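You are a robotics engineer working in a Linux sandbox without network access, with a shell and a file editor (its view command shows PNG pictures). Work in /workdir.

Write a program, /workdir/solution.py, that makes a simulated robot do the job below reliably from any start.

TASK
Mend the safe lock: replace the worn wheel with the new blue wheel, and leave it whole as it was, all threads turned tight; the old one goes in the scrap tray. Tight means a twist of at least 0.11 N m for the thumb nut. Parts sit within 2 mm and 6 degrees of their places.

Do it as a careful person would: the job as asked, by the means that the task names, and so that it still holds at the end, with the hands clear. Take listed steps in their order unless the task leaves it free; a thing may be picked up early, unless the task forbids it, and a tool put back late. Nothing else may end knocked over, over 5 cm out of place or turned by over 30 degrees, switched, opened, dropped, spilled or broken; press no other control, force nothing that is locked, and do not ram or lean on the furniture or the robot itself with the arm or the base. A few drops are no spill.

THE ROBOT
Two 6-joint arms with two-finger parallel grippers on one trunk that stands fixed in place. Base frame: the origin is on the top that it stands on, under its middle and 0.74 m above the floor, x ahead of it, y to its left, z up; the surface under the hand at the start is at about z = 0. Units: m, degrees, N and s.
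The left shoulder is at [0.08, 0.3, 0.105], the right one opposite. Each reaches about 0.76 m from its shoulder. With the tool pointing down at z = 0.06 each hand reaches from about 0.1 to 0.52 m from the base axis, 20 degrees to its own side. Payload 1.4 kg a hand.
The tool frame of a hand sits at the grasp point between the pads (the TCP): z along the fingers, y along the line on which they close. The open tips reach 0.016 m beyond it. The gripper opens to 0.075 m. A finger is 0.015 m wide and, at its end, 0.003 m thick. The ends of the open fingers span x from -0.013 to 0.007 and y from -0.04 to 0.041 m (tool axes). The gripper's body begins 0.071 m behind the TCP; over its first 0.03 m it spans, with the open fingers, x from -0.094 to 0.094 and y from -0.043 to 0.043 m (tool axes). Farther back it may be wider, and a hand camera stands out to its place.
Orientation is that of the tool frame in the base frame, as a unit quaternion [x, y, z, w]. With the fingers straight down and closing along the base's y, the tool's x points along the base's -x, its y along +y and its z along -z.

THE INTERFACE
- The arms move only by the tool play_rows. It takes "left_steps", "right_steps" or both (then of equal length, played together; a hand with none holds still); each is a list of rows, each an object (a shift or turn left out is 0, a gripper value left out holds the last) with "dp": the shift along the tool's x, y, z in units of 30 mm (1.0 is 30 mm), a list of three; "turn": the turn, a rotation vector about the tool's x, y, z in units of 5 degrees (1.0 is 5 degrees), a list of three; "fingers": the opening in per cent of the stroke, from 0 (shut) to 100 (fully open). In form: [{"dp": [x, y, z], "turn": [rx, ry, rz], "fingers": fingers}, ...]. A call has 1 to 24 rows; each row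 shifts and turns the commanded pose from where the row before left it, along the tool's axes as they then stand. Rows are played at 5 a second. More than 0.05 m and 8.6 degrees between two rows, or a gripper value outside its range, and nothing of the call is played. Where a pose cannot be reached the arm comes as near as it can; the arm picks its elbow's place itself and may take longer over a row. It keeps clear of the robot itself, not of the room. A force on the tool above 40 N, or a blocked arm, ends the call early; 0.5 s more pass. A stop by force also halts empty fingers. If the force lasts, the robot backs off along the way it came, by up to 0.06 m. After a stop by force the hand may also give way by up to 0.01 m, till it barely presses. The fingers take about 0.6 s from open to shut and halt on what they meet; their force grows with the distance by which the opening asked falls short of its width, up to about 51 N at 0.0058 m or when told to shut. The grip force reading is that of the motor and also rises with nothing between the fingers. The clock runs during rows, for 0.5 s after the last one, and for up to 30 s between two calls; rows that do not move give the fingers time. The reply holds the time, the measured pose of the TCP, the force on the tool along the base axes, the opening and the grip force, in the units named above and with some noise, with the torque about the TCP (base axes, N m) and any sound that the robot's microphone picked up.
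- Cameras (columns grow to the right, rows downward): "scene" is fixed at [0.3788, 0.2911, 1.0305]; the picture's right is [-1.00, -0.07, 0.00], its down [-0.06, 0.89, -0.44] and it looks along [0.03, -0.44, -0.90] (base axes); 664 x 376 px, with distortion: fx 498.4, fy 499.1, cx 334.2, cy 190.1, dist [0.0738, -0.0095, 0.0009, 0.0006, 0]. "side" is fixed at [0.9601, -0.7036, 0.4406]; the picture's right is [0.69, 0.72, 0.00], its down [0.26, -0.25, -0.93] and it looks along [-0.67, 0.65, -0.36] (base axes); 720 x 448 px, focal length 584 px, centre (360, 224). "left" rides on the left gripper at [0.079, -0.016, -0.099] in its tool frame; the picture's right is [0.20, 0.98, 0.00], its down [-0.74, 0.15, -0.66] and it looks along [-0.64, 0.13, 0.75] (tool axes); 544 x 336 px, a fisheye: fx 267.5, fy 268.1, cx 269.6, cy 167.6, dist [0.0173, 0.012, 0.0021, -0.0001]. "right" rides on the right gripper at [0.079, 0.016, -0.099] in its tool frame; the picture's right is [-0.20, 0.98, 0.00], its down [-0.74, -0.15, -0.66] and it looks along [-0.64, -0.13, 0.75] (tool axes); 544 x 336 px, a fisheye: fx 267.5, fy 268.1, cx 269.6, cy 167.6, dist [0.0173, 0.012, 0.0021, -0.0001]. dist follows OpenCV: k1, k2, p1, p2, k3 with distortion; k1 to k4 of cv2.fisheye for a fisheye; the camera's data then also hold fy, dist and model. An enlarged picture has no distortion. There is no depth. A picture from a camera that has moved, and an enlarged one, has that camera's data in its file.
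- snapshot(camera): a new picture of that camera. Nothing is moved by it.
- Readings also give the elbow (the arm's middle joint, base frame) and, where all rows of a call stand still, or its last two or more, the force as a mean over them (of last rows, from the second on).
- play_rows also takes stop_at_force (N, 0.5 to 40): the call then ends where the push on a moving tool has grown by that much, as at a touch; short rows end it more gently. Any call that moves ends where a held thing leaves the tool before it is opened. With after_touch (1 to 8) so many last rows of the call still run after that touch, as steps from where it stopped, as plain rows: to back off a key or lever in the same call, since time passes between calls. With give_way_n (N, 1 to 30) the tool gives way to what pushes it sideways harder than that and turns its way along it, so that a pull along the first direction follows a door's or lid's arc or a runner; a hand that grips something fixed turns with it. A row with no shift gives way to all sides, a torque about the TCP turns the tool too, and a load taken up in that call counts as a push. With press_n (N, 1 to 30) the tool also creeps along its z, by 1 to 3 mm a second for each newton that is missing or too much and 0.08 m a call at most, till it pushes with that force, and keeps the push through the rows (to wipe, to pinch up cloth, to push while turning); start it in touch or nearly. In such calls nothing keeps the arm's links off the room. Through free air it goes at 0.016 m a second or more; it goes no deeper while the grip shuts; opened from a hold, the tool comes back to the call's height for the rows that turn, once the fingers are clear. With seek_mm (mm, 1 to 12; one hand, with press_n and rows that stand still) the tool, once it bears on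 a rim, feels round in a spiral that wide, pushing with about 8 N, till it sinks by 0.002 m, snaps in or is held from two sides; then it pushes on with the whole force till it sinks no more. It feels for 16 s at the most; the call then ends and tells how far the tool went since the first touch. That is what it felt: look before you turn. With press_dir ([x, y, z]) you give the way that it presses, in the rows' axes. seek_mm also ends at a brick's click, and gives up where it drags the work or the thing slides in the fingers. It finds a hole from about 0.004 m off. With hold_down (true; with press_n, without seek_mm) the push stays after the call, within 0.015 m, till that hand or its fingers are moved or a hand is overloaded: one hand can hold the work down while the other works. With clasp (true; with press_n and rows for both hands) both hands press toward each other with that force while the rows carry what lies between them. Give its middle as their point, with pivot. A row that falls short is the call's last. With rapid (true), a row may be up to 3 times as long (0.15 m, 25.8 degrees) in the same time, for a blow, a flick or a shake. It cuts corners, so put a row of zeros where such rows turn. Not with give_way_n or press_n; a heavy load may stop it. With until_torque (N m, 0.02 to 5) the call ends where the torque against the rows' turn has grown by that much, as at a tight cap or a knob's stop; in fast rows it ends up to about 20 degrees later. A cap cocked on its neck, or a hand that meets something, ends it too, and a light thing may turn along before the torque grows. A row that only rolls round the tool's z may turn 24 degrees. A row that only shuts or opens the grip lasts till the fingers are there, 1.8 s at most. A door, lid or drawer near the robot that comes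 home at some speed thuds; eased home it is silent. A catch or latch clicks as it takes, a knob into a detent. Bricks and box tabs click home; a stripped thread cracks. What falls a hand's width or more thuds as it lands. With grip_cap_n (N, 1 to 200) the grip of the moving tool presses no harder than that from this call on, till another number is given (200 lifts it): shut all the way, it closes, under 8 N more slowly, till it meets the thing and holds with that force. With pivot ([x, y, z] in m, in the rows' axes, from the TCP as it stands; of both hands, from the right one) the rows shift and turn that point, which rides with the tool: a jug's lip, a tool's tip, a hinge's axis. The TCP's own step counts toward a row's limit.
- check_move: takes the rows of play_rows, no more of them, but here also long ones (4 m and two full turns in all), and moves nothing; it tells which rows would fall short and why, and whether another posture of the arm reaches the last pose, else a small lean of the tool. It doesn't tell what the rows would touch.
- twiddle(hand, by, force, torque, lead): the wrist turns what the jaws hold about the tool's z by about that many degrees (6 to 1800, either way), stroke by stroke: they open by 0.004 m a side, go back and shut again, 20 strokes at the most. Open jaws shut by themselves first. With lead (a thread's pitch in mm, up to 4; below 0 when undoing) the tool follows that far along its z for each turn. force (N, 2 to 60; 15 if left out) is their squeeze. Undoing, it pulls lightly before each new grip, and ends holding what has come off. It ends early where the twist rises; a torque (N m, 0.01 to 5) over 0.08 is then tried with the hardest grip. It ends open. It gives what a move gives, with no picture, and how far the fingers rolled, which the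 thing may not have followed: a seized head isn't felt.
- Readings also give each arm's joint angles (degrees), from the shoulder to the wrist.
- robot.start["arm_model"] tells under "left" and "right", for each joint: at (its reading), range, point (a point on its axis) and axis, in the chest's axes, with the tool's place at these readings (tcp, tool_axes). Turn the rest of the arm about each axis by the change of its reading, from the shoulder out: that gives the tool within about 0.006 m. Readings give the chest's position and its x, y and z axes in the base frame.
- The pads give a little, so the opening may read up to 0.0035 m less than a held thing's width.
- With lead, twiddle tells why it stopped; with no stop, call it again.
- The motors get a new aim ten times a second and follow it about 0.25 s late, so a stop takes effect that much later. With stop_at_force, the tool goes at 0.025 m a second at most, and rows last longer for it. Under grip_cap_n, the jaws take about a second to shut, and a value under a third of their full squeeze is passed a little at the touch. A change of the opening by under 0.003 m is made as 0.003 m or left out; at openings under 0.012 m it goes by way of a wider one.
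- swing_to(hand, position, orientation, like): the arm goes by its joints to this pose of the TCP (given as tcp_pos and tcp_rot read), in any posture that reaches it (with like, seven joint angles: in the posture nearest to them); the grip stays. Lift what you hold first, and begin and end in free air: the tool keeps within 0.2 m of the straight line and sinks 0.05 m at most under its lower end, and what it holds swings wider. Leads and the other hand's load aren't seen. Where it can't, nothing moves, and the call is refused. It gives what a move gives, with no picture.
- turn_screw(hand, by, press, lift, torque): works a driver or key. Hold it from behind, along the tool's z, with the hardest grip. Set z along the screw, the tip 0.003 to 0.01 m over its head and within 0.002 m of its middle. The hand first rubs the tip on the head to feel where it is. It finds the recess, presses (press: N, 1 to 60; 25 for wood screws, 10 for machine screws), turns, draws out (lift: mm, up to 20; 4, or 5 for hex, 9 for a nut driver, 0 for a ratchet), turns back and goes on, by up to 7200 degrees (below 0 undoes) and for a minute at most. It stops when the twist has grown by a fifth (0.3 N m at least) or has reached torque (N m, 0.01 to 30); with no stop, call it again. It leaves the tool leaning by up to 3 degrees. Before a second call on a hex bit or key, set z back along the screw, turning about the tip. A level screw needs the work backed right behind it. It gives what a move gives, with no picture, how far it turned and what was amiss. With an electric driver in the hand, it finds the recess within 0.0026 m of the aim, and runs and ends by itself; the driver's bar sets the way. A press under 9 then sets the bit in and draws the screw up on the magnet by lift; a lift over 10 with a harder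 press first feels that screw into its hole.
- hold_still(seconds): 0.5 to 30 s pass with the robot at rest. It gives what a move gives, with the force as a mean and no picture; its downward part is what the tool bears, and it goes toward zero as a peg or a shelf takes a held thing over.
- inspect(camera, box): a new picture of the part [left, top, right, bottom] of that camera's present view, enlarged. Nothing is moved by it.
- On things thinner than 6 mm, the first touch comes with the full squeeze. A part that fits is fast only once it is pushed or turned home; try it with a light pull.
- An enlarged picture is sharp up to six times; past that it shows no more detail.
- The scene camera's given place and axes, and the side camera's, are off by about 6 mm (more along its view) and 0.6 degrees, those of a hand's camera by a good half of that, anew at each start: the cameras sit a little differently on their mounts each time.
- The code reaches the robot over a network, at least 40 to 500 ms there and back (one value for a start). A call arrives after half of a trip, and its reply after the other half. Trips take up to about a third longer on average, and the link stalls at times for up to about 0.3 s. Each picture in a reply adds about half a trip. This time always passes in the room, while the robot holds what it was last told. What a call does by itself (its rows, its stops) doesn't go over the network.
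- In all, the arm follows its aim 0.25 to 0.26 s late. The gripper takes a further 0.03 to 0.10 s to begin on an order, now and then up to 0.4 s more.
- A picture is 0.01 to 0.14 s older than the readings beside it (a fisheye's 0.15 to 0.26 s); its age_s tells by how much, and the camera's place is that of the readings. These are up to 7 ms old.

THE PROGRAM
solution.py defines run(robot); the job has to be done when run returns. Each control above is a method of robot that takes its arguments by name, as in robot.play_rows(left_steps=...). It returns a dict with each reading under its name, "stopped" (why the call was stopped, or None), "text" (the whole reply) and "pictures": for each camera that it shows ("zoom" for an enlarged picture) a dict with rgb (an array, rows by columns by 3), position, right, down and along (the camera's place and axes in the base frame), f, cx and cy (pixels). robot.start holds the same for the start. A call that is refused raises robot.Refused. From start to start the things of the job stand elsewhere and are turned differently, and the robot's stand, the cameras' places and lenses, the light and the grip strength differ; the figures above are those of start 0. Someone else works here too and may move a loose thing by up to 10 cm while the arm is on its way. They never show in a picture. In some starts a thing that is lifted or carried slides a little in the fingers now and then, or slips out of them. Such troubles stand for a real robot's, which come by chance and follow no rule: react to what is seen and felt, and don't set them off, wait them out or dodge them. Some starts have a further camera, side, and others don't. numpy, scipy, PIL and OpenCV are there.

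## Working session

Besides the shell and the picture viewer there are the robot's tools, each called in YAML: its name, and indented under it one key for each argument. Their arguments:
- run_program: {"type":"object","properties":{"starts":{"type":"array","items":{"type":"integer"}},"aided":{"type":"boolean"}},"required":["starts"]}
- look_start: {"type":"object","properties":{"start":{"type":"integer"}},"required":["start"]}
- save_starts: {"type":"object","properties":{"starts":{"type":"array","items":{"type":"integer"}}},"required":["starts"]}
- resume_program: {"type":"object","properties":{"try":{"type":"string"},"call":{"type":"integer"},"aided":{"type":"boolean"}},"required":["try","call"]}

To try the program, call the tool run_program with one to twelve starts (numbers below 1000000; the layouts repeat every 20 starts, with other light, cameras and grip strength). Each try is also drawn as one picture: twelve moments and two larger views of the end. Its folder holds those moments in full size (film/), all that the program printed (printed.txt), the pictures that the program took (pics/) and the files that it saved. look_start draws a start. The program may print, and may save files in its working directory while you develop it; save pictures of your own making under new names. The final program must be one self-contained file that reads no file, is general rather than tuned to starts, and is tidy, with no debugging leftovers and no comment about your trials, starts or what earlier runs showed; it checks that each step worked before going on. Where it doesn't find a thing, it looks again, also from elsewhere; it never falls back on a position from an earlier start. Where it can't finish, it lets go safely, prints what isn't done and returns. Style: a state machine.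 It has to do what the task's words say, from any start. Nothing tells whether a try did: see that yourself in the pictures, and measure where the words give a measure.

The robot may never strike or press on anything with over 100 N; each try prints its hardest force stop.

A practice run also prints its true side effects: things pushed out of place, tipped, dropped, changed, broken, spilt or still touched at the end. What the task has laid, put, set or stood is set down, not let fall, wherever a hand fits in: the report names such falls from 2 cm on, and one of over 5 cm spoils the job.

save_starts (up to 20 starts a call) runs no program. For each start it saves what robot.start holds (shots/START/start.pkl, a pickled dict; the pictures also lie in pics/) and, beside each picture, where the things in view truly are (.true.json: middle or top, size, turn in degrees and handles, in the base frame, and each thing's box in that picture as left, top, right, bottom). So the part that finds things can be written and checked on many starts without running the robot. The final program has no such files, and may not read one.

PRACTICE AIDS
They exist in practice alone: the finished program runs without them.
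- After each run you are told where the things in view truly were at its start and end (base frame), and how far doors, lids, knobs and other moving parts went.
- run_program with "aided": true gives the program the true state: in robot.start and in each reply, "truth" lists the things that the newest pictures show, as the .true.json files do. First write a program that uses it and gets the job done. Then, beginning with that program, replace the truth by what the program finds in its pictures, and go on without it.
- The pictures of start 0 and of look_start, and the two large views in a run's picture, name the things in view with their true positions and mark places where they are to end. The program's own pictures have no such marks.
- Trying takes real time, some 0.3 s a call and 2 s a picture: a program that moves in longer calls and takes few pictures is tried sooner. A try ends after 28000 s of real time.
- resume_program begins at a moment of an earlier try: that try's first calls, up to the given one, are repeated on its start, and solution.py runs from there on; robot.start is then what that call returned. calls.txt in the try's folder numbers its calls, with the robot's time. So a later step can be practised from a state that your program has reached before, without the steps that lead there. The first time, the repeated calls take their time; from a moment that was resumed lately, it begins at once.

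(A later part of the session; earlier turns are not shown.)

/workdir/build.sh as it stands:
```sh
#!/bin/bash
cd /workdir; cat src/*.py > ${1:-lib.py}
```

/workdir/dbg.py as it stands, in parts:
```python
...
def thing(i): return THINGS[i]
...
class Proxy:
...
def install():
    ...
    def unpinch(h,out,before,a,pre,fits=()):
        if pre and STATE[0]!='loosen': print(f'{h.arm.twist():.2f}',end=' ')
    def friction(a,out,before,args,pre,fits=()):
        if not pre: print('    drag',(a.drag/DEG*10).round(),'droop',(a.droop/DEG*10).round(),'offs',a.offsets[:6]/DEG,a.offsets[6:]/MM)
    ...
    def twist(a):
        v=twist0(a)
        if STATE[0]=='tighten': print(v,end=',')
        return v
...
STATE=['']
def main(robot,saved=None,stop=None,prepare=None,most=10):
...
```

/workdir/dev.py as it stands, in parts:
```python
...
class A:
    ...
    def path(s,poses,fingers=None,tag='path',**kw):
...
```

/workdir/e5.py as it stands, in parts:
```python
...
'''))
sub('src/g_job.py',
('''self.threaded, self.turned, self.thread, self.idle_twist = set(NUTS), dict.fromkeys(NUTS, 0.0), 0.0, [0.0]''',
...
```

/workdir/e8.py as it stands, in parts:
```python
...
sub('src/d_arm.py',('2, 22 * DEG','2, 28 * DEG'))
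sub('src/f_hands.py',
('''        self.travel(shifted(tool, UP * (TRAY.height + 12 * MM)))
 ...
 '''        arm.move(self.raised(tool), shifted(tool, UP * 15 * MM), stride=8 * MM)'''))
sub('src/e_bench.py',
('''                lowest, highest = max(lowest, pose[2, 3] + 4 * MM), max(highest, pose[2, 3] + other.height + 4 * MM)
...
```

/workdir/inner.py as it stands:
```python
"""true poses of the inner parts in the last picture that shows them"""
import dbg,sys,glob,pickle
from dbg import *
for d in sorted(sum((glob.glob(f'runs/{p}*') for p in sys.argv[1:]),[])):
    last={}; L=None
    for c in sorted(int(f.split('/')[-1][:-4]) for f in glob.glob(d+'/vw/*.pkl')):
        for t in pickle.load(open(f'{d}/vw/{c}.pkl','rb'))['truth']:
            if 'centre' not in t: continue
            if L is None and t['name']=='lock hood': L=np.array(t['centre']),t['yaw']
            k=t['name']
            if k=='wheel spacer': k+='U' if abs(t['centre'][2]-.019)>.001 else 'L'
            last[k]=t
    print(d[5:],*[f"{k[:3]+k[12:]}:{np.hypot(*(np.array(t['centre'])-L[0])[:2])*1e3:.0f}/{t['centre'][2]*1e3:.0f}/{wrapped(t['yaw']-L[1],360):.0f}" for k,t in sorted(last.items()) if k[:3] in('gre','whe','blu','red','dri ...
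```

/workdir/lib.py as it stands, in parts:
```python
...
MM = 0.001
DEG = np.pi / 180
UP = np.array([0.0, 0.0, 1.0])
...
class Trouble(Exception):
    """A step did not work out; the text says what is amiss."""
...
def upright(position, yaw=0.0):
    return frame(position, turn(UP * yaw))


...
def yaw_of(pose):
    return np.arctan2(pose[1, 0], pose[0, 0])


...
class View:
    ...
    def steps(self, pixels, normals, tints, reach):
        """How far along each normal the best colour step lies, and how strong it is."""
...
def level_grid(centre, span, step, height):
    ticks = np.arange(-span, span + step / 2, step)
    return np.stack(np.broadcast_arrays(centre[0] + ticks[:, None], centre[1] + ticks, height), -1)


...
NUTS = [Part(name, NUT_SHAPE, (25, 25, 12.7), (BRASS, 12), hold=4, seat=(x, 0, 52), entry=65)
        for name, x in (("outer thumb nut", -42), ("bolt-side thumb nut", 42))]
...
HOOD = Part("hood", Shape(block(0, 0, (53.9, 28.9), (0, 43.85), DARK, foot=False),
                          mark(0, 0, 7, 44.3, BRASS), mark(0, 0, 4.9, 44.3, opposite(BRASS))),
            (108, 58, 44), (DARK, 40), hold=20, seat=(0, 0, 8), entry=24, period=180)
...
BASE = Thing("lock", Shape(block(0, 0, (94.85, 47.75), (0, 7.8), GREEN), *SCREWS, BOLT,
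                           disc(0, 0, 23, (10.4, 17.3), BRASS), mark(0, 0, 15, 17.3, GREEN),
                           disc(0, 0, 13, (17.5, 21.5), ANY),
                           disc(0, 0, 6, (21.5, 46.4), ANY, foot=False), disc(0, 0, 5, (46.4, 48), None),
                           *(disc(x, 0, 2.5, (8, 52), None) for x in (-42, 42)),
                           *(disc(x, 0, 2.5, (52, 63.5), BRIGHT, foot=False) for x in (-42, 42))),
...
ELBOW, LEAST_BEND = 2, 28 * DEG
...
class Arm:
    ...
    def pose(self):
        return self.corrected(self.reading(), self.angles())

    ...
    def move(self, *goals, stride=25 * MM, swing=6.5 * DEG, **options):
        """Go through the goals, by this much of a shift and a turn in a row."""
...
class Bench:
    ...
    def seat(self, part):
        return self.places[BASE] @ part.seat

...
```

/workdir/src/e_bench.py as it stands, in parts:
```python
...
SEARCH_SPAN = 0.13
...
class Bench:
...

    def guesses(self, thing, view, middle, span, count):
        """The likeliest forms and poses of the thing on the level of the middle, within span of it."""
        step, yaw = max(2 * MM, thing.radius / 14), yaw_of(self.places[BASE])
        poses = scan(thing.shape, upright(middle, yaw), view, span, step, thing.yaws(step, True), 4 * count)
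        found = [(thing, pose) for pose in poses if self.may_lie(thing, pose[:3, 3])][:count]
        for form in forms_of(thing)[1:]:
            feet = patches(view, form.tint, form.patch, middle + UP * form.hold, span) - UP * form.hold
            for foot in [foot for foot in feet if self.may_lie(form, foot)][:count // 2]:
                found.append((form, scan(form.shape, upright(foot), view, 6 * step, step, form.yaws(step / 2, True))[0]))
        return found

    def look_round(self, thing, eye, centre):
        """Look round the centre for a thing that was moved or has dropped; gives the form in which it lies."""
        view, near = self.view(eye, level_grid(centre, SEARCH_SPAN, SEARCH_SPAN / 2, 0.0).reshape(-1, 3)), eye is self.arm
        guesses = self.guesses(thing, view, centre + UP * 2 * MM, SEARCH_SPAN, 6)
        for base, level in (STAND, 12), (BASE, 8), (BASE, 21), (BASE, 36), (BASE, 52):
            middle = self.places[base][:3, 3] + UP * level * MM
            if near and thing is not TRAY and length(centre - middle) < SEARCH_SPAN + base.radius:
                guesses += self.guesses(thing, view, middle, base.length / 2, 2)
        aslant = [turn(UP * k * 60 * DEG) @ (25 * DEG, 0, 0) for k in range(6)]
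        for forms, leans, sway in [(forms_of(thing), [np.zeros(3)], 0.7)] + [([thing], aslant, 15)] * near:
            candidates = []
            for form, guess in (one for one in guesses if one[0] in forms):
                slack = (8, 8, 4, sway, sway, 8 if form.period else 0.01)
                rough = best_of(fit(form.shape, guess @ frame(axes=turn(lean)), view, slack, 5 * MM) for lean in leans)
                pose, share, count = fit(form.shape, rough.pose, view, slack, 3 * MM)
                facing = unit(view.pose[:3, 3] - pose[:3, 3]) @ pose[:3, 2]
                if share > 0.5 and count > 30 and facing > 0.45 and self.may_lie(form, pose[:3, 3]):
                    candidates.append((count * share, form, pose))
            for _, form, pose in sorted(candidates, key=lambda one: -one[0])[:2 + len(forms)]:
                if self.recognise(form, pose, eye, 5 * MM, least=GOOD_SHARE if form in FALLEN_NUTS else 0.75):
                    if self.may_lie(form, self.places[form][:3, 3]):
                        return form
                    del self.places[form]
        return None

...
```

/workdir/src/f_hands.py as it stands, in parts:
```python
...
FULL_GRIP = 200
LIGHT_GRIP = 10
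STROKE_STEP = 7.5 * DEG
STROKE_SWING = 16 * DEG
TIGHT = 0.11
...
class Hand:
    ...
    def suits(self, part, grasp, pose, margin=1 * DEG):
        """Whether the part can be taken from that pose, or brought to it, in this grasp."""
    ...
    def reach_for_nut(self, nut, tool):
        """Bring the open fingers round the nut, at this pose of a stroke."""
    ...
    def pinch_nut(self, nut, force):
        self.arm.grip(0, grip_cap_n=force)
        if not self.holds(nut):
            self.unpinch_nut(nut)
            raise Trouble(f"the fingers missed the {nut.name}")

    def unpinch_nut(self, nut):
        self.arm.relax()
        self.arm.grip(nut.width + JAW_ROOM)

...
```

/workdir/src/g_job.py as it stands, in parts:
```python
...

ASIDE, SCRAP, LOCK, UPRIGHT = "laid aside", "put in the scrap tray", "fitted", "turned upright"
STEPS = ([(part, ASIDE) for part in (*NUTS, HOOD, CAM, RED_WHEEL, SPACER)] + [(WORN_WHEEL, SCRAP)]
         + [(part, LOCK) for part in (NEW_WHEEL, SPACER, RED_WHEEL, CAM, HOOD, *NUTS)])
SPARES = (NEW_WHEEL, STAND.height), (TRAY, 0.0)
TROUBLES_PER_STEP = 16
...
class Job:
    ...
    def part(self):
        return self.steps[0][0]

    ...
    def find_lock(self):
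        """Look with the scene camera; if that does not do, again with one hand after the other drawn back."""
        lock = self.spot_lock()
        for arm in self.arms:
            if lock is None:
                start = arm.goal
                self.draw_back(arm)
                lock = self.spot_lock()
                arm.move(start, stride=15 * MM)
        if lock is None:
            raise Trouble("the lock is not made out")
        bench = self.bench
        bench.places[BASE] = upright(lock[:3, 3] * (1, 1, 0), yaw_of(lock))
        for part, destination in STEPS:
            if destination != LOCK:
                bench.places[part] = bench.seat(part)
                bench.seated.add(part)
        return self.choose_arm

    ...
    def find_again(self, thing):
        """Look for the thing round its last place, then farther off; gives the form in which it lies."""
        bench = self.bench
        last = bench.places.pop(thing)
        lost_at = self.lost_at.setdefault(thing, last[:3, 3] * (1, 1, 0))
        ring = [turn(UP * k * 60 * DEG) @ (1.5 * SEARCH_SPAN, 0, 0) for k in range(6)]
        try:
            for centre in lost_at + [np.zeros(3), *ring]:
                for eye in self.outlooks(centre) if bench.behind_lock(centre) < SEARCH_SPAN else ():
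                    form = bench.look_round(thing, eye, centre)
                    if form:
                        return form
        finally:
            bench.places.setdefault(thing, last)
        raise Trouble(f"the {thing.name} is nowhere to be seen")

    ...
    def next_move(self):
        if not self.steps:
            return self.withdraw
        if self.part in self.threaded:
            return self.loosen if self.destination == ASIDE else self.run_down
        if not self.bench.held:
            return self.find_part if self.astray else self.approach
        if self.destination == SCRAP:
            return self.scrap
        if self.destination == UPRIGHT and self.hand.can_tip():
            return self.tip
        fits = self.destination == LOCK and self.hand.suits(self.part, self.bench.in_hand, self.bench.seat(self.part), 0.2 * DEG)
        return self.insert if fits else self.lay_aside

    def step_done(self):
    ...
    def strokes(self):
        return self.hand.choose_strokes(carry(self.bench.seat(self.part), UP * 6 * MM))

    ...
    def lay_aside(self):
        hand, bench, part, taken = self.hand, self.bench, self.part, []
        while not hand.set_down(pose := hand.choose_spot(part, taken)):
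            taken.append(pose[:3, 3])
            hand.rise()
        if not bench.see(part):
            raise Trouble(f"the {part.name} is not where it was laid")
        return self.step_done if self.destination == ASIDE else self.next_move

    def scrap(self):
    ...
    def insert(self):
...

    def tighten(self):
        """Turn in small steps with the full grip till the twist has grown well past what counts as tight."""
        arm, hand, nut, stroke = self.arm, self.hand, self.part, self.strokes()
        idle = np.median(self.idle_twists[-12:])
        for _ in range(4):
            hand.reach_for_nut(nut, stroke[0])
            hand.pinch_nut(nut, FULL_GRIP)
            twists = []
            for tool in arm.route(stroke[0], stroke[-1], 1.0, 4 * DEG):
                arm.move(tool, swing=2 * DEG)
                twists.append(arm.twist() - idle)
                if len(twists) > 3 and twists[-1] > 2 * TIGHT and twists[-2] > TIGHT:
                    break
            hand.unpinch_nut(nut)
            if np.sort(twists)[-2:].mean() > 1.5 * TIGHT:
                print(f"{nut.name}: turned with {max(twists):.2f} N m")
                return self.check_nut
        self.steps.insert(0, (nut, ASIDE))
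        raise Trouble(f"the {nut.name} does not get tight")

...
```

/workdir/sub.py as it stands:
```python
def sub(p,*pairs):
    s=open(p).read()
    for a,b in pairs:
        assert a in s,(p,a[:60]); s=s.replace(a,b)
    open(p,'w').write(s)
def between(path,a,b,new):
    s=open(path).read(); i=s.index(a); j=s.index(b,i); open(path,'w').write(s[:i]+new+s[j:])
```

```bash
cd /workdir && cat > e9.py <<'EOF'
from sub import *
between('src/g_job.py','    def tighten(self):','        self.steps.insert(0, (nut, ASIDE))','''    def tighten(self):
        """Turn on in a firm grip till it slips round the nut, with even its mean twist above what counts as tight."""
        arm, hand, nut, stroke = self.arm, self.hand, self.part, self.strokes()
        sweep, idle = stroke[max(0, len(stroke) // 2 - 5):][:11], np.median(self.idle_twists[-12:])
        for force in [FIRM_GRIP] * 4 + [1.3 * FIRM_GRIP] * 8:
            hand.reach_for_nut(nut, sweep[0])
            hand.pinch_nut(nut, force)
            twists = []
            for tool in sweep[1:]:
                arm.move(tool, swing=3 * DEG)
                twists.append(arm.twist() - idle)
            hand.unpinch_nut(nut)
            if np.mean(twists) > TIGHT:
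                print(f"{nut.name}: turned with {np.mean(twists):.2f} N m in the mean, {max(twists):.2f} N m at the most")
                return self.check_nut
''')
sub('src/g_job.py',
('''ASIDE, SCRAP, LOCK, UPRIGHT = "laid aside", "put in the scrap tray", "fitted", "turned upright"
''','''ASIDE, SCRAP, UPRIGHT = "laid aside", "put in the scrap tray", "turned upright"
LOCK, RETIGHTENED = "fitted", "tightened again with both nuts on"
'''),
('''CAM, HOOD, *NUTS)])''','''CAM, HOOD, *NUTS)]
         + [(nut, RETIGHTENED) for nut in NUTS])'''),
('''            if destination != LOCK:
''','''            if destination in (ASIDE, SCRAP):
'''),
('''        fits = self.destination == LOCK and self.hand.suits(self.part, self.bench.in_hand, self.bench.seat(self.part), 0.2 * DEG)
        return self.insert if fits else self.lay_aside
''','''        if self.destination in (ASIDE, UPRIGHT):
            return self.lay_aside
        fits = self.hand.suits(self.part, self.bench.in_hand, self.bench.seat(self.part), 0.2 * DEG)
        return self.insert if fits else self.lay_aside
'''))
sub('src/f_hands.py',('''LIGHT_GRIP = 10
''','''FIRM_GRIP = 35
LIGHT_GRIP = 10
'''))
sub('dbg.py',
('''        if pre and STATE[0]!='loosen': print(f'{h.arm.twist():.2f}',end=' ')
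''','''        if pre and STATE[0]=='run_down': print(f'{h.arm.twist():.2f}',end=' ')
        if not pre and STATE[0]=='tighten' and R.truth:
            R.snapshot(camera=h.arm.side); print('YAW',[x['yaw'] for x in R.truth if x['name']=='thumb nut' and x['centre'][2]>.05])
'''))
EOF
python3 e9.py && ./build.sh && grep '\[tighten\|\[start_thread\|\[insert.*nut' runs/040_start96/log.txt; grep -A2 '\[pick.*nut' runs/040_start{96,55}/log.txt | grep see | sed 's/.*Arm//; s/  */ /g' | cut -c1-170
```

```text
[insert outer thumb nut] t=983 call=583 cpu=37
[start_thread outer thumb nut] t=1000 call=594 cpu=38
[tighten outer thumb nut] t=1194 call=684 cpu=39
[insert bolt-side thumb nut] t=1234 call=709 cpu=43
[start_thread bolt-side thumb nut] t=1265 call=729 cpu=44
[tighten bolt-side thumb nut] t=1462 call=820 cpu=45
 True 0.94/128x8 [341.9 268. 0.3] y-135.9 t0 d [-0.7 -1.1 0.5] <thumb [348. 261. 7.] y-54.0 t0> <thumb [385. 295. 7.] y-56.0 t0> #574
 True 0.96/130x8 [380.7 303.1 -0.3] y-135.8 t0 d [-0.4 -1.1 0.2] <thumb [440. 228. 58.] y-32.0 t0> <thumb [385. 295. 7.] y-56.0 t0> #703
 True 0.95/129x8 [357.1 265.8 -0. ] y-135.0 t0 d [-0.1 -1.5 0.5] <thumb [350. 262. 7.] y-52.0 t0> <thumb [320. 229. 7.] y-56.0 t0> #605
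 True 0.96/130x8 [327.1 233.4 -0.6] y-135.1 t0 d [0.1 0.4 0.2] <thumb [440. 228. 58.] y-68.0 t0> <thumb [320. 229. 7.] y-56.0 t0> #757
```

```bash
cd /workdir && cat > solution.py <<'EOF'
import sys,glob; sys.path.insert(0,'/workdir')
import dbg
from dbg import *
def prepare(job,R):
    job.steps+=[(nut,RETIGHTENED) for nut in NUTS]
    for a in job.arms: a.limits[ELBOW,0]=LEAST_BEND
def run(robot):
    dbg.main(robot,saved='/workdir/runs/040_start96/st/684.pkl',prepare=prepare,most=4)
EOF
```

```text
(no output)
```

resume_program:
  try: "040_start96"
  call: 684
  aided: true

```text
start 96: the program ran to its end; ended at 1588 s after 218 calls; force stops 0; side effects: none; picture: runs/043_start96/film.png
truly, at the start (base frame, m): blue wheel middle [0.53, 0.389, 0.016], turned -135.0 degrees; lock hood middle [0.41, 0.198, 0.03], turned -135.0 degrees; thumb nut middle [0.44, 0.228, 0.058], turned -135.0 degrees; thumb nut middle [0.38, 0.168, 0.058], turned -135.0 degrees; scrap top [0.177, 0.007, 0.004], turned -135.0 degrees; relocker box middle [0.311, -0.41, 0.035], turned -135.0 degrees; leaflet middle [0.593, 0.109, 0.133], turned -143.0 degrees; scrap tray middle [0.177, 0.007, 0.015], turned -135.0 degrees
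truly, at the end (base frame, m): blue wheel middle [0.41, 0.198, 0.025], turned -135.0 degrees; lock hood middle [0.41, 0.199, 0.03], turned -135.0 degrees; thumb nut middle [0.44, 0.228, 0.058], turned -45.0 degrees; thumb nut middle [0.38, 0.168, 0.058], turned -47.0 degrees; worn wheel middle [0.167, 0.028, 0.008], turned 111.0 degrees; scrap top [0.177, 0.007, 0.004], turned -135.0 degrees; relocker box middle [0.311, -0.41, 0.035], turned -135.0 degrees; scrap tray middle [0.177, 0.007, 0.015], turned -135.0 degrees; leaflet middle [0.593, 0.109, 0.133], turned -143.0 degrees
END t 1586.8 calls 901
```

```bash
cd /workdir && grep 'YAW\|turned with\|TROUBLE\|^   !\|\[tighten' runs/043*/log.txt | sed 's/\.0\]/]/g' | cut -c1-170
```

```text
[tighten outer thumb nut] t=1196 call=685 cpu=1
0.24,0.36,0.36,0.27,0.11,0.25,0.41,0.29,0.16,0.21,YAW [-29]
outer thumb nut: turned with 0.22 N m in the mean, 0.36 N m at the most
[tighten bolt-side thumb nut] t=1472 call=827 cpu=7
0.14,0.29,0.31,0.28,0.2,0.16,0.3,0.28,0.24,0.13,YAW [-29.0, -45]
bolt-side thumb nut: turned with 0.19 N m in the mean, 0.27 N m at the most
[tighten outer thumb nut] t=1500 call=847 cpu=9
0.16,0.19,0.27,0.29,0.32,0.27,0.14,0.29,0.32,0.26,YAW [-45.0, -45]
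outer thumb nut: turned with 0.21 N m in the mean, 0.28 N m at the most
[tighten bolt-side thumb nut] t=1540 call=873 cpu=11
0.23,0.15,0.38,0.3,0.18,0.12,0.34,0.3,0.23,0.06,YAW [-45.0, -47]
bolt-side thumb nut: turned with 0.18 N m in the mean, 0.34 N m at the most
```

```bash
cd /workdir && cat > e10.py <<'EOF'
from sub import *
sub('src/g_job.py',
('''        return self.step_done if self.destination == ASIDE else self.next_move
''','''        if self.destination != ASIDE:
            raise Trouble(f"the {part.name} has to be taken anew")
        return self.step_done
'''),
('''form = bench.look_round(thing, eye, centre)''','''form = bench.look_round(thing, eye, upright(centre, yaw_of(last)))'''))
sub('src/e_bench.py',
('''    def guesses(self, thing, view, middle, span, count):
        """The likeliest forms and poses of the thing on the level of the middle, within span of it."""
        step, yaw = max(2 * MM, thing.radius / 14), yaw_of(self.places[BASE])
''','''    def guesses(self, thing, view, middle, yaw, span, count):
        """The likeliest forms and poses of the thing on the level of the middle, within span of it."""
        step = max(2 * MM, thing.radius / 14)
'''),
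('''    def look_round(self, thing, eye, centre):
        """Look round the centre for a thing that was moved or has dropped; gives the form in which it lies."""
        view, near = self.view(eye, level_grid(centre, SEARCH_SPAN, SEARCH_SPAN / 2, 0.0).reshape(-1, 3)), eye is self.arm
        guesses = self.guesses(thing, view, centre + UP * 2 * MM, SEARCH_SPAN, 6)
''','''    def look_round(self, thing, eye, pose):
        """Look round that pose for a thing that was moved or has dropped; gives the form in which it lies."""
        centre, yaw, near = pose[:3, 3], yaw_of(pose), eye is self.arm
        view = self.view(eye, level_grid(centre, SEARCH_SPAN, SEARCH_SPAN / 2, 0.0).reshape(-1, 3))
        guesses = self.guesses(thing, view, centre + UP * 2 * MM, yaw, SEARCH_SPAN, 6)
'''),
('''self.guesses(thing, view, middle, base.length / 2, 2)''','''self.guesses(thing, view, middle, yaw, base.length / 2, 2)'''))
EOF
python3 e10.py && ./build.sh && python3 -c "import lib" && cat > solution.py <<'EOF'
import sys; sys.path.insert(0,'/workdir')
import dbg
def run(robot):
    dbg.main(robot)
EOF
sed -i 's/turned with (\[\\d.\]+)/turned with ([\\d.]+)/' st.py
```

```text
(no output)
```

run_program:
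  starts: [60,101,102,103,104,105,107,115,116,120,126,109]
  aided: true

```text
start 60: the program ran to its end; ended at 1475 s after 1015 calls; force stops 0; side effects: none; picture: runs/044_start60/film.png
truly, at the start (base frame, m): blue wheel middle [0.15, -0.1, 0.016], turned 0.0 degrees; lock hood middle [0.37, -0.05, 0.03], turned 0.0 degrees; thumb nut middle [0.328, -0.05, 0.058], turned 0.0 degrees; thumb nut middle [0.412, -0.05, 0.058], turned 0.0 degrees; scrap top [0.67, -0.08, 0.004], turned 0.0 degrees; leaflet middle [0.374, 0.134, 0.133], turned -8.0 degrees; scrap tray middle [0.67, -0.08, 0.015], turned 0.0 degrees
truly, at the end (base frame, m): blue wheel middle [0.37, -0.05, 0.025], turned -1.0 degrees; lock hood middle [0.371, -0.05, 0.03], turned 0.0 degrees; thumb nut middle [0.328, -0.05, 0.058], turned 90.0 degrees; thumb nut middle [0.412, -0.05, 0.058], turned 50.0 degrees; worn wheel middle [0.655, -0.089, 0.008], turned 20.0 degrees; scrap top [0.67, -0.08, 0.004], turned 0.0 degrees; leaflet middle [0.374, 0.134, 0.133], turned -8.0 degrees
TROUBLE: the arm ended 114 mm from its aim: stopped in row 6 (right hand): the held thing left the tool; the commanded pose is now
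TROUBLE: the blue wheel lay elsewhere than expected (call 423)
TROUBLE: the arm ended 7 mm from its aim: stopped in row 11 (right hand): the held thing left the tool; the commanded pose is now 
TROUBLE: the red wheel lay elsewhere than expected (call 511)
TROUBLE: the arm ended 46 mm from its aim: stopped in row 6 (right hand): the held thing left the tool; the commanded pose is now 
TROUBLE: the drive cam lay elsewhere than expected (call 563)
END t 1475.1 calls 1014

start 101: the program ran to its end; ended at 4284 s after 2028 calls; force stops 0; side effects: none; picture: runs/044_start101/film.png
truly, at the start (base frame, m): blue wheel middle [0.25, 0.3, 0.016], turned -90.0 degrees; lock hood middle [0.3, 0.08, 0.03], turned -90.0 degrees; thumb nut middle [0.3, 0.122, 0.058], turned -90.0 degrees; thumb nut middle [0.3, 0.038, 0.058], turned -90.0 degrees; scrap top [0.27, -0.22, 0.004], turned -90.0 degrees; scrap tray middle [0.27, -0.22, 0.015], turned -90.0 degrees; leaflet middle [0.554, -0.043, 0.133], turned -80.0 degrees; relocker box middle [0.66, -0.42, 0.035], turned -90.0 degrees; dial ring box middle [0.66, 0.56, 0.055], turned -89.0 degrees
truly, at the end (base frame, m): green wheel middle [0.3, 0.08, 0.014], turned -90.0 degrees; blue wheel middle [0.3, 0.08, 0.025], turned -90.0 degrees; wheel spacer middle [0.3, 0.081, 0.031], turned -90.0 degrees; red wheel middle [0.385, -0.093, 0.004], turned -88.0 degrees; drive cam middle [0.298, 0.214, 0.004], turned -90.0 degrees; lock hood middle [0.17, -0.006, 0.022], turned -90.0 degrees; thumb nut middle [0.215, 0.14, 0.007], turned -2.0 degrees; thumb nut middle [0.189, 0.087, 0.007], turned -3.0 degrees; worn wheel middle [0.261, -0.202, 0.008], turned -68.0 degrees; scrap top [0.27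, -0.22, 0.004], turned -90.0 degrees; scrap tray middle [0.27, -0.22, 0.015], turned -90.0 degrees; leaflet middle [0.554, -0.043, 0.133], turned -80.0 degrees; relocker box middle [0.66, -0.42, 0.035], turned -90.0 degrees
TROUBLE: the red wheel is nowhere to be seen (call 1334)
TROUBLE: the red wheel is nowhere to be seen (call 1472)
TROUBLE: the red wheel is nowhere to be seen (call 1610)
TROUBLE: the red wheel is nowhere to be seen (call 1750)
TROUBLE: the red wheel is nowhere to be seen (call 1889)
TROUBLE: the red wheel is nowhere to be seen (call 2027)
END t 4281.3 calls 2027

start 102: the program ran to its end; ended at 1575 s after 1009 calls; force stops 0; side effects: none; picture: runs/044_start102/film.png
truly, at the start (base frame, m): blue wheel middle [0.25, 0.301, 0.016], turned -95.0 degrees; lock hood middle [0.3, 0.08, 0.03], turned -90.0 degrees; thumb nut middle [0.3, 0.122, 0.058], turned -90.0 degrees; thumb nut middle [0.3, 0.038, 0.058], turned -90.0 degrees; scrap top [0.27, -0.22, 0.004], turned -90.0 degrees; scrap tray middle [0.27, -0.22, 0.015], turned -90.0 degrees; leaflet middle [0.515, 0.112, 0.133], turned -70.0 degrees; relocker box middle [0.66, -0.42, 0.035], turned -90.0 degrees; dial ring box middle [0.66, 0.56, 0.055], turned -89.0 degrees
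truly, at the end (base frame, m): blue wheel middle [0.3, 0.08, 0.025], turned -88.0 degrees; lock hood middle [0.3, 0.081, 0.03], turned -90.0 degrees; thumb nut middle [0.3, 0.122, 0.058], turned -39.0 degrees; thumb nut middle [0.3, 0.038, 0.058], turned -44.0 degrees; worn wheel middle [0.268, -0.207, 0.008], turned -68.0 degrees; scrap top [0.27, -0.22, 0.004], turned -90.0 degrees; scrap tray middle [0.27, -0.22, 0.015], turned -90.0 degrees; relocker box middle [0.66, -0.42, 0.035], turned -90.0 degrees; leaflet middle [0.529, 0.117, 0.133], turned -73.0 degrees
TROUBLE: the blue wheel lay elsewhere than expected (call 441)
TROUBLE: the arm ended 29 mm from its aim: stopped in row 4 (left hand): the arm was blocked; the commanded pose is now the measur
TROUBLE: the arm ended 11 mm from its aim: stopped in row 5 (left hand): the arm was blocked; the commanded pose is now the measur
TROUBLE: the blue wheel has to be taken anew (call 482)
TROUBLE: the arm ended 54 mm from its aim: stopped in row 5 (left hand): the held thing left the tool; the commanded pose is now t
TROUBLE: the bolt-side thumb nut lay elsewhere than expected (call 818)
END t 1575.0 calls 1008

start 103: the program ran to its end; ended at 1774 s after 986 calls; force stops 0; side effects: none; picture: runs/044_start103/film.png
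truly, at the start (base frame, m): blue wheel middle [0.25, 0.3, 0.016], turned -90.0 degrees; lock hood middle [0.3, 0.08, 0.03], turned -90.0 degrees; thumb nut middle [0.3, 0.122, 0.058], turned -90.0 degrees; thumb nut middle [0.3, 0.038, 0.058], turned -90.0 degrees; scrap top [0.27, -0.22, 0.004], turned -90.0 degrees; scrap tray middle [0.27, -0.22, 0.015], turned -90.0 degrees; leaflet middle [0.581, 0.097, 0.133], turned -89.0 degrees; relocker box middle [0.66, -0.42, 0.035], turned -90.0 degrees; dial ring box middle [0.66, 0.56, 0.055], turned -89.0 degrees
truly, at the end (base frame, m): blue wheel middle [0.3, 0.08, 0.025], turned -90.0 degrees; lock hood middle [0.3, 0.08, 0.03], turned -90.0 degrees; thumb nut middle [0.3, 0.122, 0.058], turned -43.0 degrees; thumb nut middle [0.3, 0.038, 0.058], turned -41.0 degrees; worn wheel middle [0.261, -0.205, 0.008], turned -67.0 degrees; scrap top [0.27, -0.22, 0.004], turned -90.0 degrees; scrap tray middle [0.27, -0.22, 0.015], turned -90.0 degrees; relocker box middle [0.66, -0.42, 0.035], turned -90.0 degrees; leaflet middle [0.581, 0.097, 0.133], turned -89.0 degrees
TROUBLE: the arm ended 29 mm from its aim: stopped in row 8 (left hand): the held thing left the tool; the commanded pose is now t
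TROUBLE: the red wheel lay elsewhere than expected (call 526)
END t 1773.4 calls 985

start 104: the program ran to its end; ended at 1448 s after 951 calls; force stops 0; side effects: none; picture: runs/044_start104/film.png
truly, at the start (base frame, m): blue wheel middle [0.25, 0.3, 0.016], turned -90.0 degrees; lock hood middle [0.3, 0.08, 0.03], turned -90.0 degrees; thumb nut middle [0.3, 0.122, 0.058], turned -90.0 degrees; thumb nut middle [0.3, 0.038, 0.058], turned -90.0 degrees; scrap top [0.27, -0.22, 0.004], turned -90.0 degrees; leaflet middle [0.504, 0.157, 0.133], turned -85.0 degrees; scrap tray middle [0.27, -0.22, 0.015], turned -90.0 degrees; relocker box middle [0.66, -0.42, 0.035], turned -90.0 degrees; dial ring box middle [0.66, 0.56, 0.055], turned -89.0 degrees
truly, at the end (base frame, m): blue wheel middle [0.3, 0.08, 0.025], turned -88.0 degrees; lock hood middle [0.3, 0.081, 0.03], turned -90.0 degrees; thumb nut middle [0.3, 0.122, 0.058], turned 1.0 degrees; thumb nut middle [0.3, 0.038, 0.058], turned 7.0 degrees; worn wheel middle [0.262, -0.199, 0.008], turned -68.0 degrees; scrap top [0.27, -0.22, 0.004], turned -90.0 degrees; leaflet middle [0.504, 0.157, 0.133], turned -85.0 degrees; scrap tray middle [0.27, -0.22, 0.015], turned -90.0 degrees; relocker box middle [0.66, -0.42, 0.035], turned -90.0 degrees
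END t 1448.0 calls 950

start 105: the program ran to its end; ended at 1367 s after 943 calls; force stops 0; side effects: none; picture: runs/044_start105/film.png
truly, at the start (base frame, m): blue wheel middle [0.25, 0.3, 0.016], turned -90.0 degrees; lock hood middle [0.3, 0.08, 0.03], turned -90.0 degrees; thumb nut middle [0.3, 0.122, 0.058], turned -90.0 degrees; thumb nut middle [0.3, 0.038, 0.058], turned -90.0 degrees; scrap top [0.27, -0.22, 0.004], turned -90.0 degrees; leaflet middle [0.497, 0.198, 0.133], turned -84.0 degrees; scrap tray middle [0.27, -0.22, 0.015], turned -90.0 degrees; relocker box middle [0.66, -0.42, 0.035], turned -90.0 degrees; dial ring box middle [0.66, 0.56, 0.055], turned -89.0 degrees
truly, at the end (base frame, m): blue wheel middle [0.3, 0.08, 0.025], turned -89.0 degrees; lock hood middle [0.3, 0.081, 0.03], turned -90.0 degrees; thumb nut middle [0.3, 0.122, 0.058], turned -41.0 degrees; thumb nut middle [0.3, 0.038, 0.058], turned -41.0 degrees; worn wheel middle [0.263, -0.201, 0.008], turned -68.0 degrees; scrap top [0.27, -0.22, 0.004], turned -90.0 degrees; leaflet middle [0.497, 0.198, 0.133], turned -84.0 degrees; scrap tray middle [0.27, -0.22, 0.015], turned -90.0 degrees; relocker box middle [0.66, -0.42, 0.035], turned -90.0 degrees
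END t 1366.9 calls 942

start 107: the program ran to its end; ended at 1487 s after 918 calls; force stops 0; side effects: none; picture: runs/044_start107/film.png
truly, at the start (base frame, m): blue wheel middle [0.25, 0.3, 0.016], turned -90.0 degrees; lock hood middle [0.3, 0.08, 0.03], turned -90.0 degrees; thumb nut middle [0.3, 0.122, 0.058], turned -90.0 degrees; thumb nut middle [0.3, 0.038, 0.058], turned -90.0 degrees; scrap top [0.27, -0.22, 0.004], turned -90.0 degrees; scrap tray middle [0.27, -0.22, 0.015], turned -90.0 degrees; leaflet middle [0.568, 0.126, 0.133], turned -74.0 degrees; relocker box middle [0.66, -0.42, 0.035], turned -90.0 degrees; dial ring box middle [0.66, 0.56, 0.055], turned -89.0 degrees
truly, at the end (base frame, m): blue wheel middle [0.3, 0.08, 0.025], turned -90.0 degrees; lock hood middle [0.299, 0.08, 0.03], turned -90.0 degrees; thumb nut middle [0.3, 0.122, 0.058], turned -39.0 degrees; thumb nut middle [0.3, 0.038, 0.058], turned -37.0 degrees; worn wheel middle [0.259, -0.203, 0.008], turned -68.0 degrees; scrap top [0.27, -0.22, 0.004], turned -90.0 degrees; scrap tray middle [0.27, -0.22, 0.015], turned -90.0 degrees; leaflet middle [0.568, 0.126, 0.133], turned -74.0 degrees; relocker box middle [0.66, -0.42, 0.035], turned -90.0 degrees
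END t 1487.0 calls 917

start 115: the program ran to its end; ended at 1396 s after 916 calls; force stops 0; side effects: none; picture: runs/044_start115/film.png
truly, at the start (base frame, m): blue wheel middle [0.53, 0.389, 0.016], turned -135.0 degrees; lock hood middle [0.41, 0.198, 0.03], turned -135.0 degrees; thumb nut middle [0.44, 0.228, 0.058], turned -135.0 degrees; thumb nut middle [0.38, 0.168, 0.058], turned -135.0 degrees; scrap top [0.177, 0.007, 0.004], turned -135.0 degrees; relocker box middle [0.311, -0.41, 0.035], turned -135.0 degrees; leaflet middle [0.626, 0.041, 0.133], turned -155.0 degrees; scrap tray middle [0.177, 0.007, 0.015], turned -135.0 degrees
truly, at the end (base frame, m): blue wheel middle [0.41, 0.198, 0.025], turned -135.0 degrees; lock hood middle [0.41, 0.198, 0.03], turned -135.0 degrees; thumb nut middle [0.44, 0.228, 0.058], turned -84.0 degrees; thumb nut middle [0.38, 0.168, 0.058], turned -90.0 degrees; worn wheel middle [0.167, 0.026, 0.008], turned 112.0 degrees; scrap top [0.177, 0.007, 0.004], turned -135.0 degrees; relocker box middle [0.311, -0.41, 0.035], turned -135.0 degrees; scrap tray middle [0.177, 0.007, 0.015], turned -135.0 degrees; leaflet middle [0.626, 0.041, 0.133], turned -155.0 degrees
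TROUBLE: the hood lay elsewhere than expected (call 535)
END t 1395.3 calls 915

start 116: the program ran to its end; ended at 1606 s after 977 calls; force stops 0; side effects: none; picture: runs/044_start116/film.png
truly, at the start (base frame, m): blue wheel middle [0.53, 0.389, 0.016], turned -135.0 degrees; lock hood middle [0.41, 0.198, 0.03], turned -135.0 degrees; thumb nut middle [0.44, 0.228, 0.058], turned -135.0 degrees; thumb nut middle [0.38, 0.168, 0.058], turned -135.0 degrees; scrap top [0.177, 0.007, 0.004], turned -135.0 degrees; relocker box middle [0.311, -0.41, 0.035], turned -135.0 degrees; leaflet middle [0.593, 0.109, 0.133], turned -143.0 degrees; scrap tray middle [0.177, 0.007, 0.015], turned -135.0 degrees
truly, at the end (base frame, m): blue wheel middle [0.41, 0.198, 0.025], turned -136.0 degrees; lock hood middle [0.41, 0.198, 0.03], turned -135.0 degrees; thumb nut middle [0.44, 0.228, 0.058], turned 88.0 degrees; thumb nut middle [0.38, 0.168, 0.058], turned -89.0 degrees; worn wheel middle [0.16, 0.024, 0.008], turned 113.0 degrees; scrap top [0.177, 0.007, 0.004], turned -135.0 degrees; relocker box middle [0.311, -0.41, 0.035], turned -135.0 degrees; scrap tray middle [0.177, 0.007, 0.015], turned -135.0 degrees; leaflet middle [0.593, 0.109, 0.133], turned -143.0 degrees
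TROUBLE: the bolt-side thumb nut lay elsewhere than expected (call 758)
END t 1605.8 calls 976

start 120: the program ran to its end; ended at 1635 s after 979 calls; force stops 0; side effects: none; picture: runs/044_start120/film.png
truly, at the start (base frame, m): blue wheel middle [0.15, -0.1, 0.016], turned 0.0 degrees; lock hood middle [0.37, -0.05, 0.03], turned 0.0 degrees; thumb nut middle [0.328, -0.05, 0.058], turned 0.0 degrees; thumb nut middle [0.412, -0.05, 0.058], turned 0.0 degrees; scrap top [0.67, -0.08, 0.004], turned 0.0 degrees; leaflet middle [0.374, 0.134, 0.133], turned -8.0 degrees; scrap tray middle [0.67, -0.08, 0.015], turned 0.0 degrees
truly, at the end (base frame, m): blue wheel middle [0.37, -0.05, 0.025], turned 0.0 degrees; lock hood middle [0.37, -0.051, 0.03], turned 0.0 degrees; thumb nut middle [0.328, -0.05, 0.058], turned 50.0 degrees; thumb nut middle [0.412, -0.05, 0.058], turned 47.0 degrees; worn wheel middle [0.659, -0.085, 0.008], turned 20.0 degrees; scrap top [0.67, -0.08, 0.004], turned 0.0 degrees; leaflet middle [0.374, 0.134, 0.133], turned -8.0 degrees
TROUBLE: the spacer is not where it was laid (call 374)
TROUBLE: the arm ended 24 mm from its aim: stopped in row 10 (right hand): the held thing left the tool; the commanded pose is now
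TROUBLE: the hood lay elsewhere than expected (call 573)
END t 1634.5 calls 978

start 126: the program ran to its end; ended at 1668 s after 934 calls; force stops 0; side effects: none; picture: runs/044_start126/film.png
truly, at the start (base frame, m): blue wheel middle [0.1, -0.05, 0.016], turned 0.0 degrees; lock hood middle [0.32, 0.0, 0.03], turned 0.0 degrees; thumb nut middle [0.278, 0.0, 0.058], turned 0.0 degrees; thumb nut middle [0.362, 0.0, 0.058], turned 0.0 degrees; scrap top [0.62, -0.03, 0.004], turned 0.0 degrees; leaflet middle [0.433, 0.202, 0.133], turned 14.0 degrees; scrap tray middle [0.62, -0.03, 0.015], turned 0.0 degrees
truly, at the end (base frame, m): blue wheel middle [0.32, 0.0, 0.025], turned 0.0 degrees; lock hood middle [0.321, 0.0, 0.03], turned 0.0 degrees; thumb nut middle [0.278, 0.0, 0.058], turned 52.0 degrees; thumb nut middle [0.362, 0.0, 0.058], turned 52.0 degrees; worn wheel middle [0.603, -0.036, 0.008], turned 27.0 degrees; scrap top [0.62, -0.03, 0.004], turned 0.0 degrees; leaflet middle [0.433, 0.202, 0.133], turned 14.0 degrees
END t 1667.5 calls 933

start 109: the program ran to its end; ended at 1594 s after 957 calls; force stops 0; side effects: none; picture: runs/044_start109/film.png
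truly, at the start (base frame, m): blue wheel middle [0.25, 0.3, 0.016], turned -90.0 degrees; lock hood middle [0.3, 0.08, 0.03], turned -90.0 degrees; thumb nut middle [0.3, 0.122, 0.058], turned -90.0 degrees; thumb nut middle [0.3, 0.038, 0.058], turned -90.0 degrees; scrap top [0.27, -0.22, 0.004], turned -90.0 degrees; scrap tray middle [0.27, -0.22, 0.015], turned -90.0 degrees; relocker box middle [0.66, -0.42, 0.035], turned -90.0 degrees; leaflet middle [0.626, 0.044, 0.133], turned -93.0 degrees; dial ring box middle [0.66, 0.56, 0.055], turned -89.0 degrees
truly, at the end (base frame, m): blue wheel middle [0.3, 0.08, 0.025], turned -90.0 degrees; lock hood middle [0.3, 0.08, 0.03], turned -90.0 degrees; thumb nut middle [0.3, 0.122, 0.058], turned -41.0 degrees; thumb nut middle [0.3, 0.038, 0.058], turned -36.0 degrees; worn wheel middle [0.261, -0.201, 0.008], turned -69.0 degrees; scrap top [0.27, -0.22, 0.004], turned -90.0 degrees; scrap tray middle [0.27, -0.22, 0.015], turned -90.0 degrees; relocker box middle [0.66, -0.42, 0.035], turned -90.0 degrees; leaflet middle [0.626, 0.044, 0.133], turned -93.0 degrees
END t 1593.4 calls 956
```

```bash
cd /workdir; wc -l src/*.py; cat lg.sh; ls | head -80
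```

```text
   91 src/a_geometry.py
  325 src/b_vision.py
  115 src/c_models.py
  305 src/d_arm.py
  224 src/e_bench.py
  294 src/f_hands.py
  392 src/g_job.py
 1746 total
#!/bin/bash
# lg.sh RUNDIRPATTERN 'from-regex' [n] : compact log
grep -v '^$' runs/$1*/log.txt | sed 's/ <.*> #/ #/; s/  */ /g; s/\[ /[/g; s/ \]/]/g' | awk "/$2/{p=1} p" | cut -c1-${4:-150} | head -${3:-60}
D.pkl
__pycache__
build.sh
dbg.py
dev.py
e1.py
e10.py
e2.py
e3.py
e4.py
e5.py
e6.py
e7.py
e8.py
e9.py
inner.py
kin.py
lg.sh
lib.py
lt.sh
mont.py
old
pics
runs
shots
solution.py
src
st.py
start0
sub.py
t1.py
t10.py
t11.py
t12.py
t13.py
t2.py
t20.py
t21.py
t22.py
t23.py
t24.py
t25.py
t3.py
t30.py
t31.py
t32.py
t4.py
t5.py
t6.py
t7.py
t8.py
t9.py
tools.py
v
```

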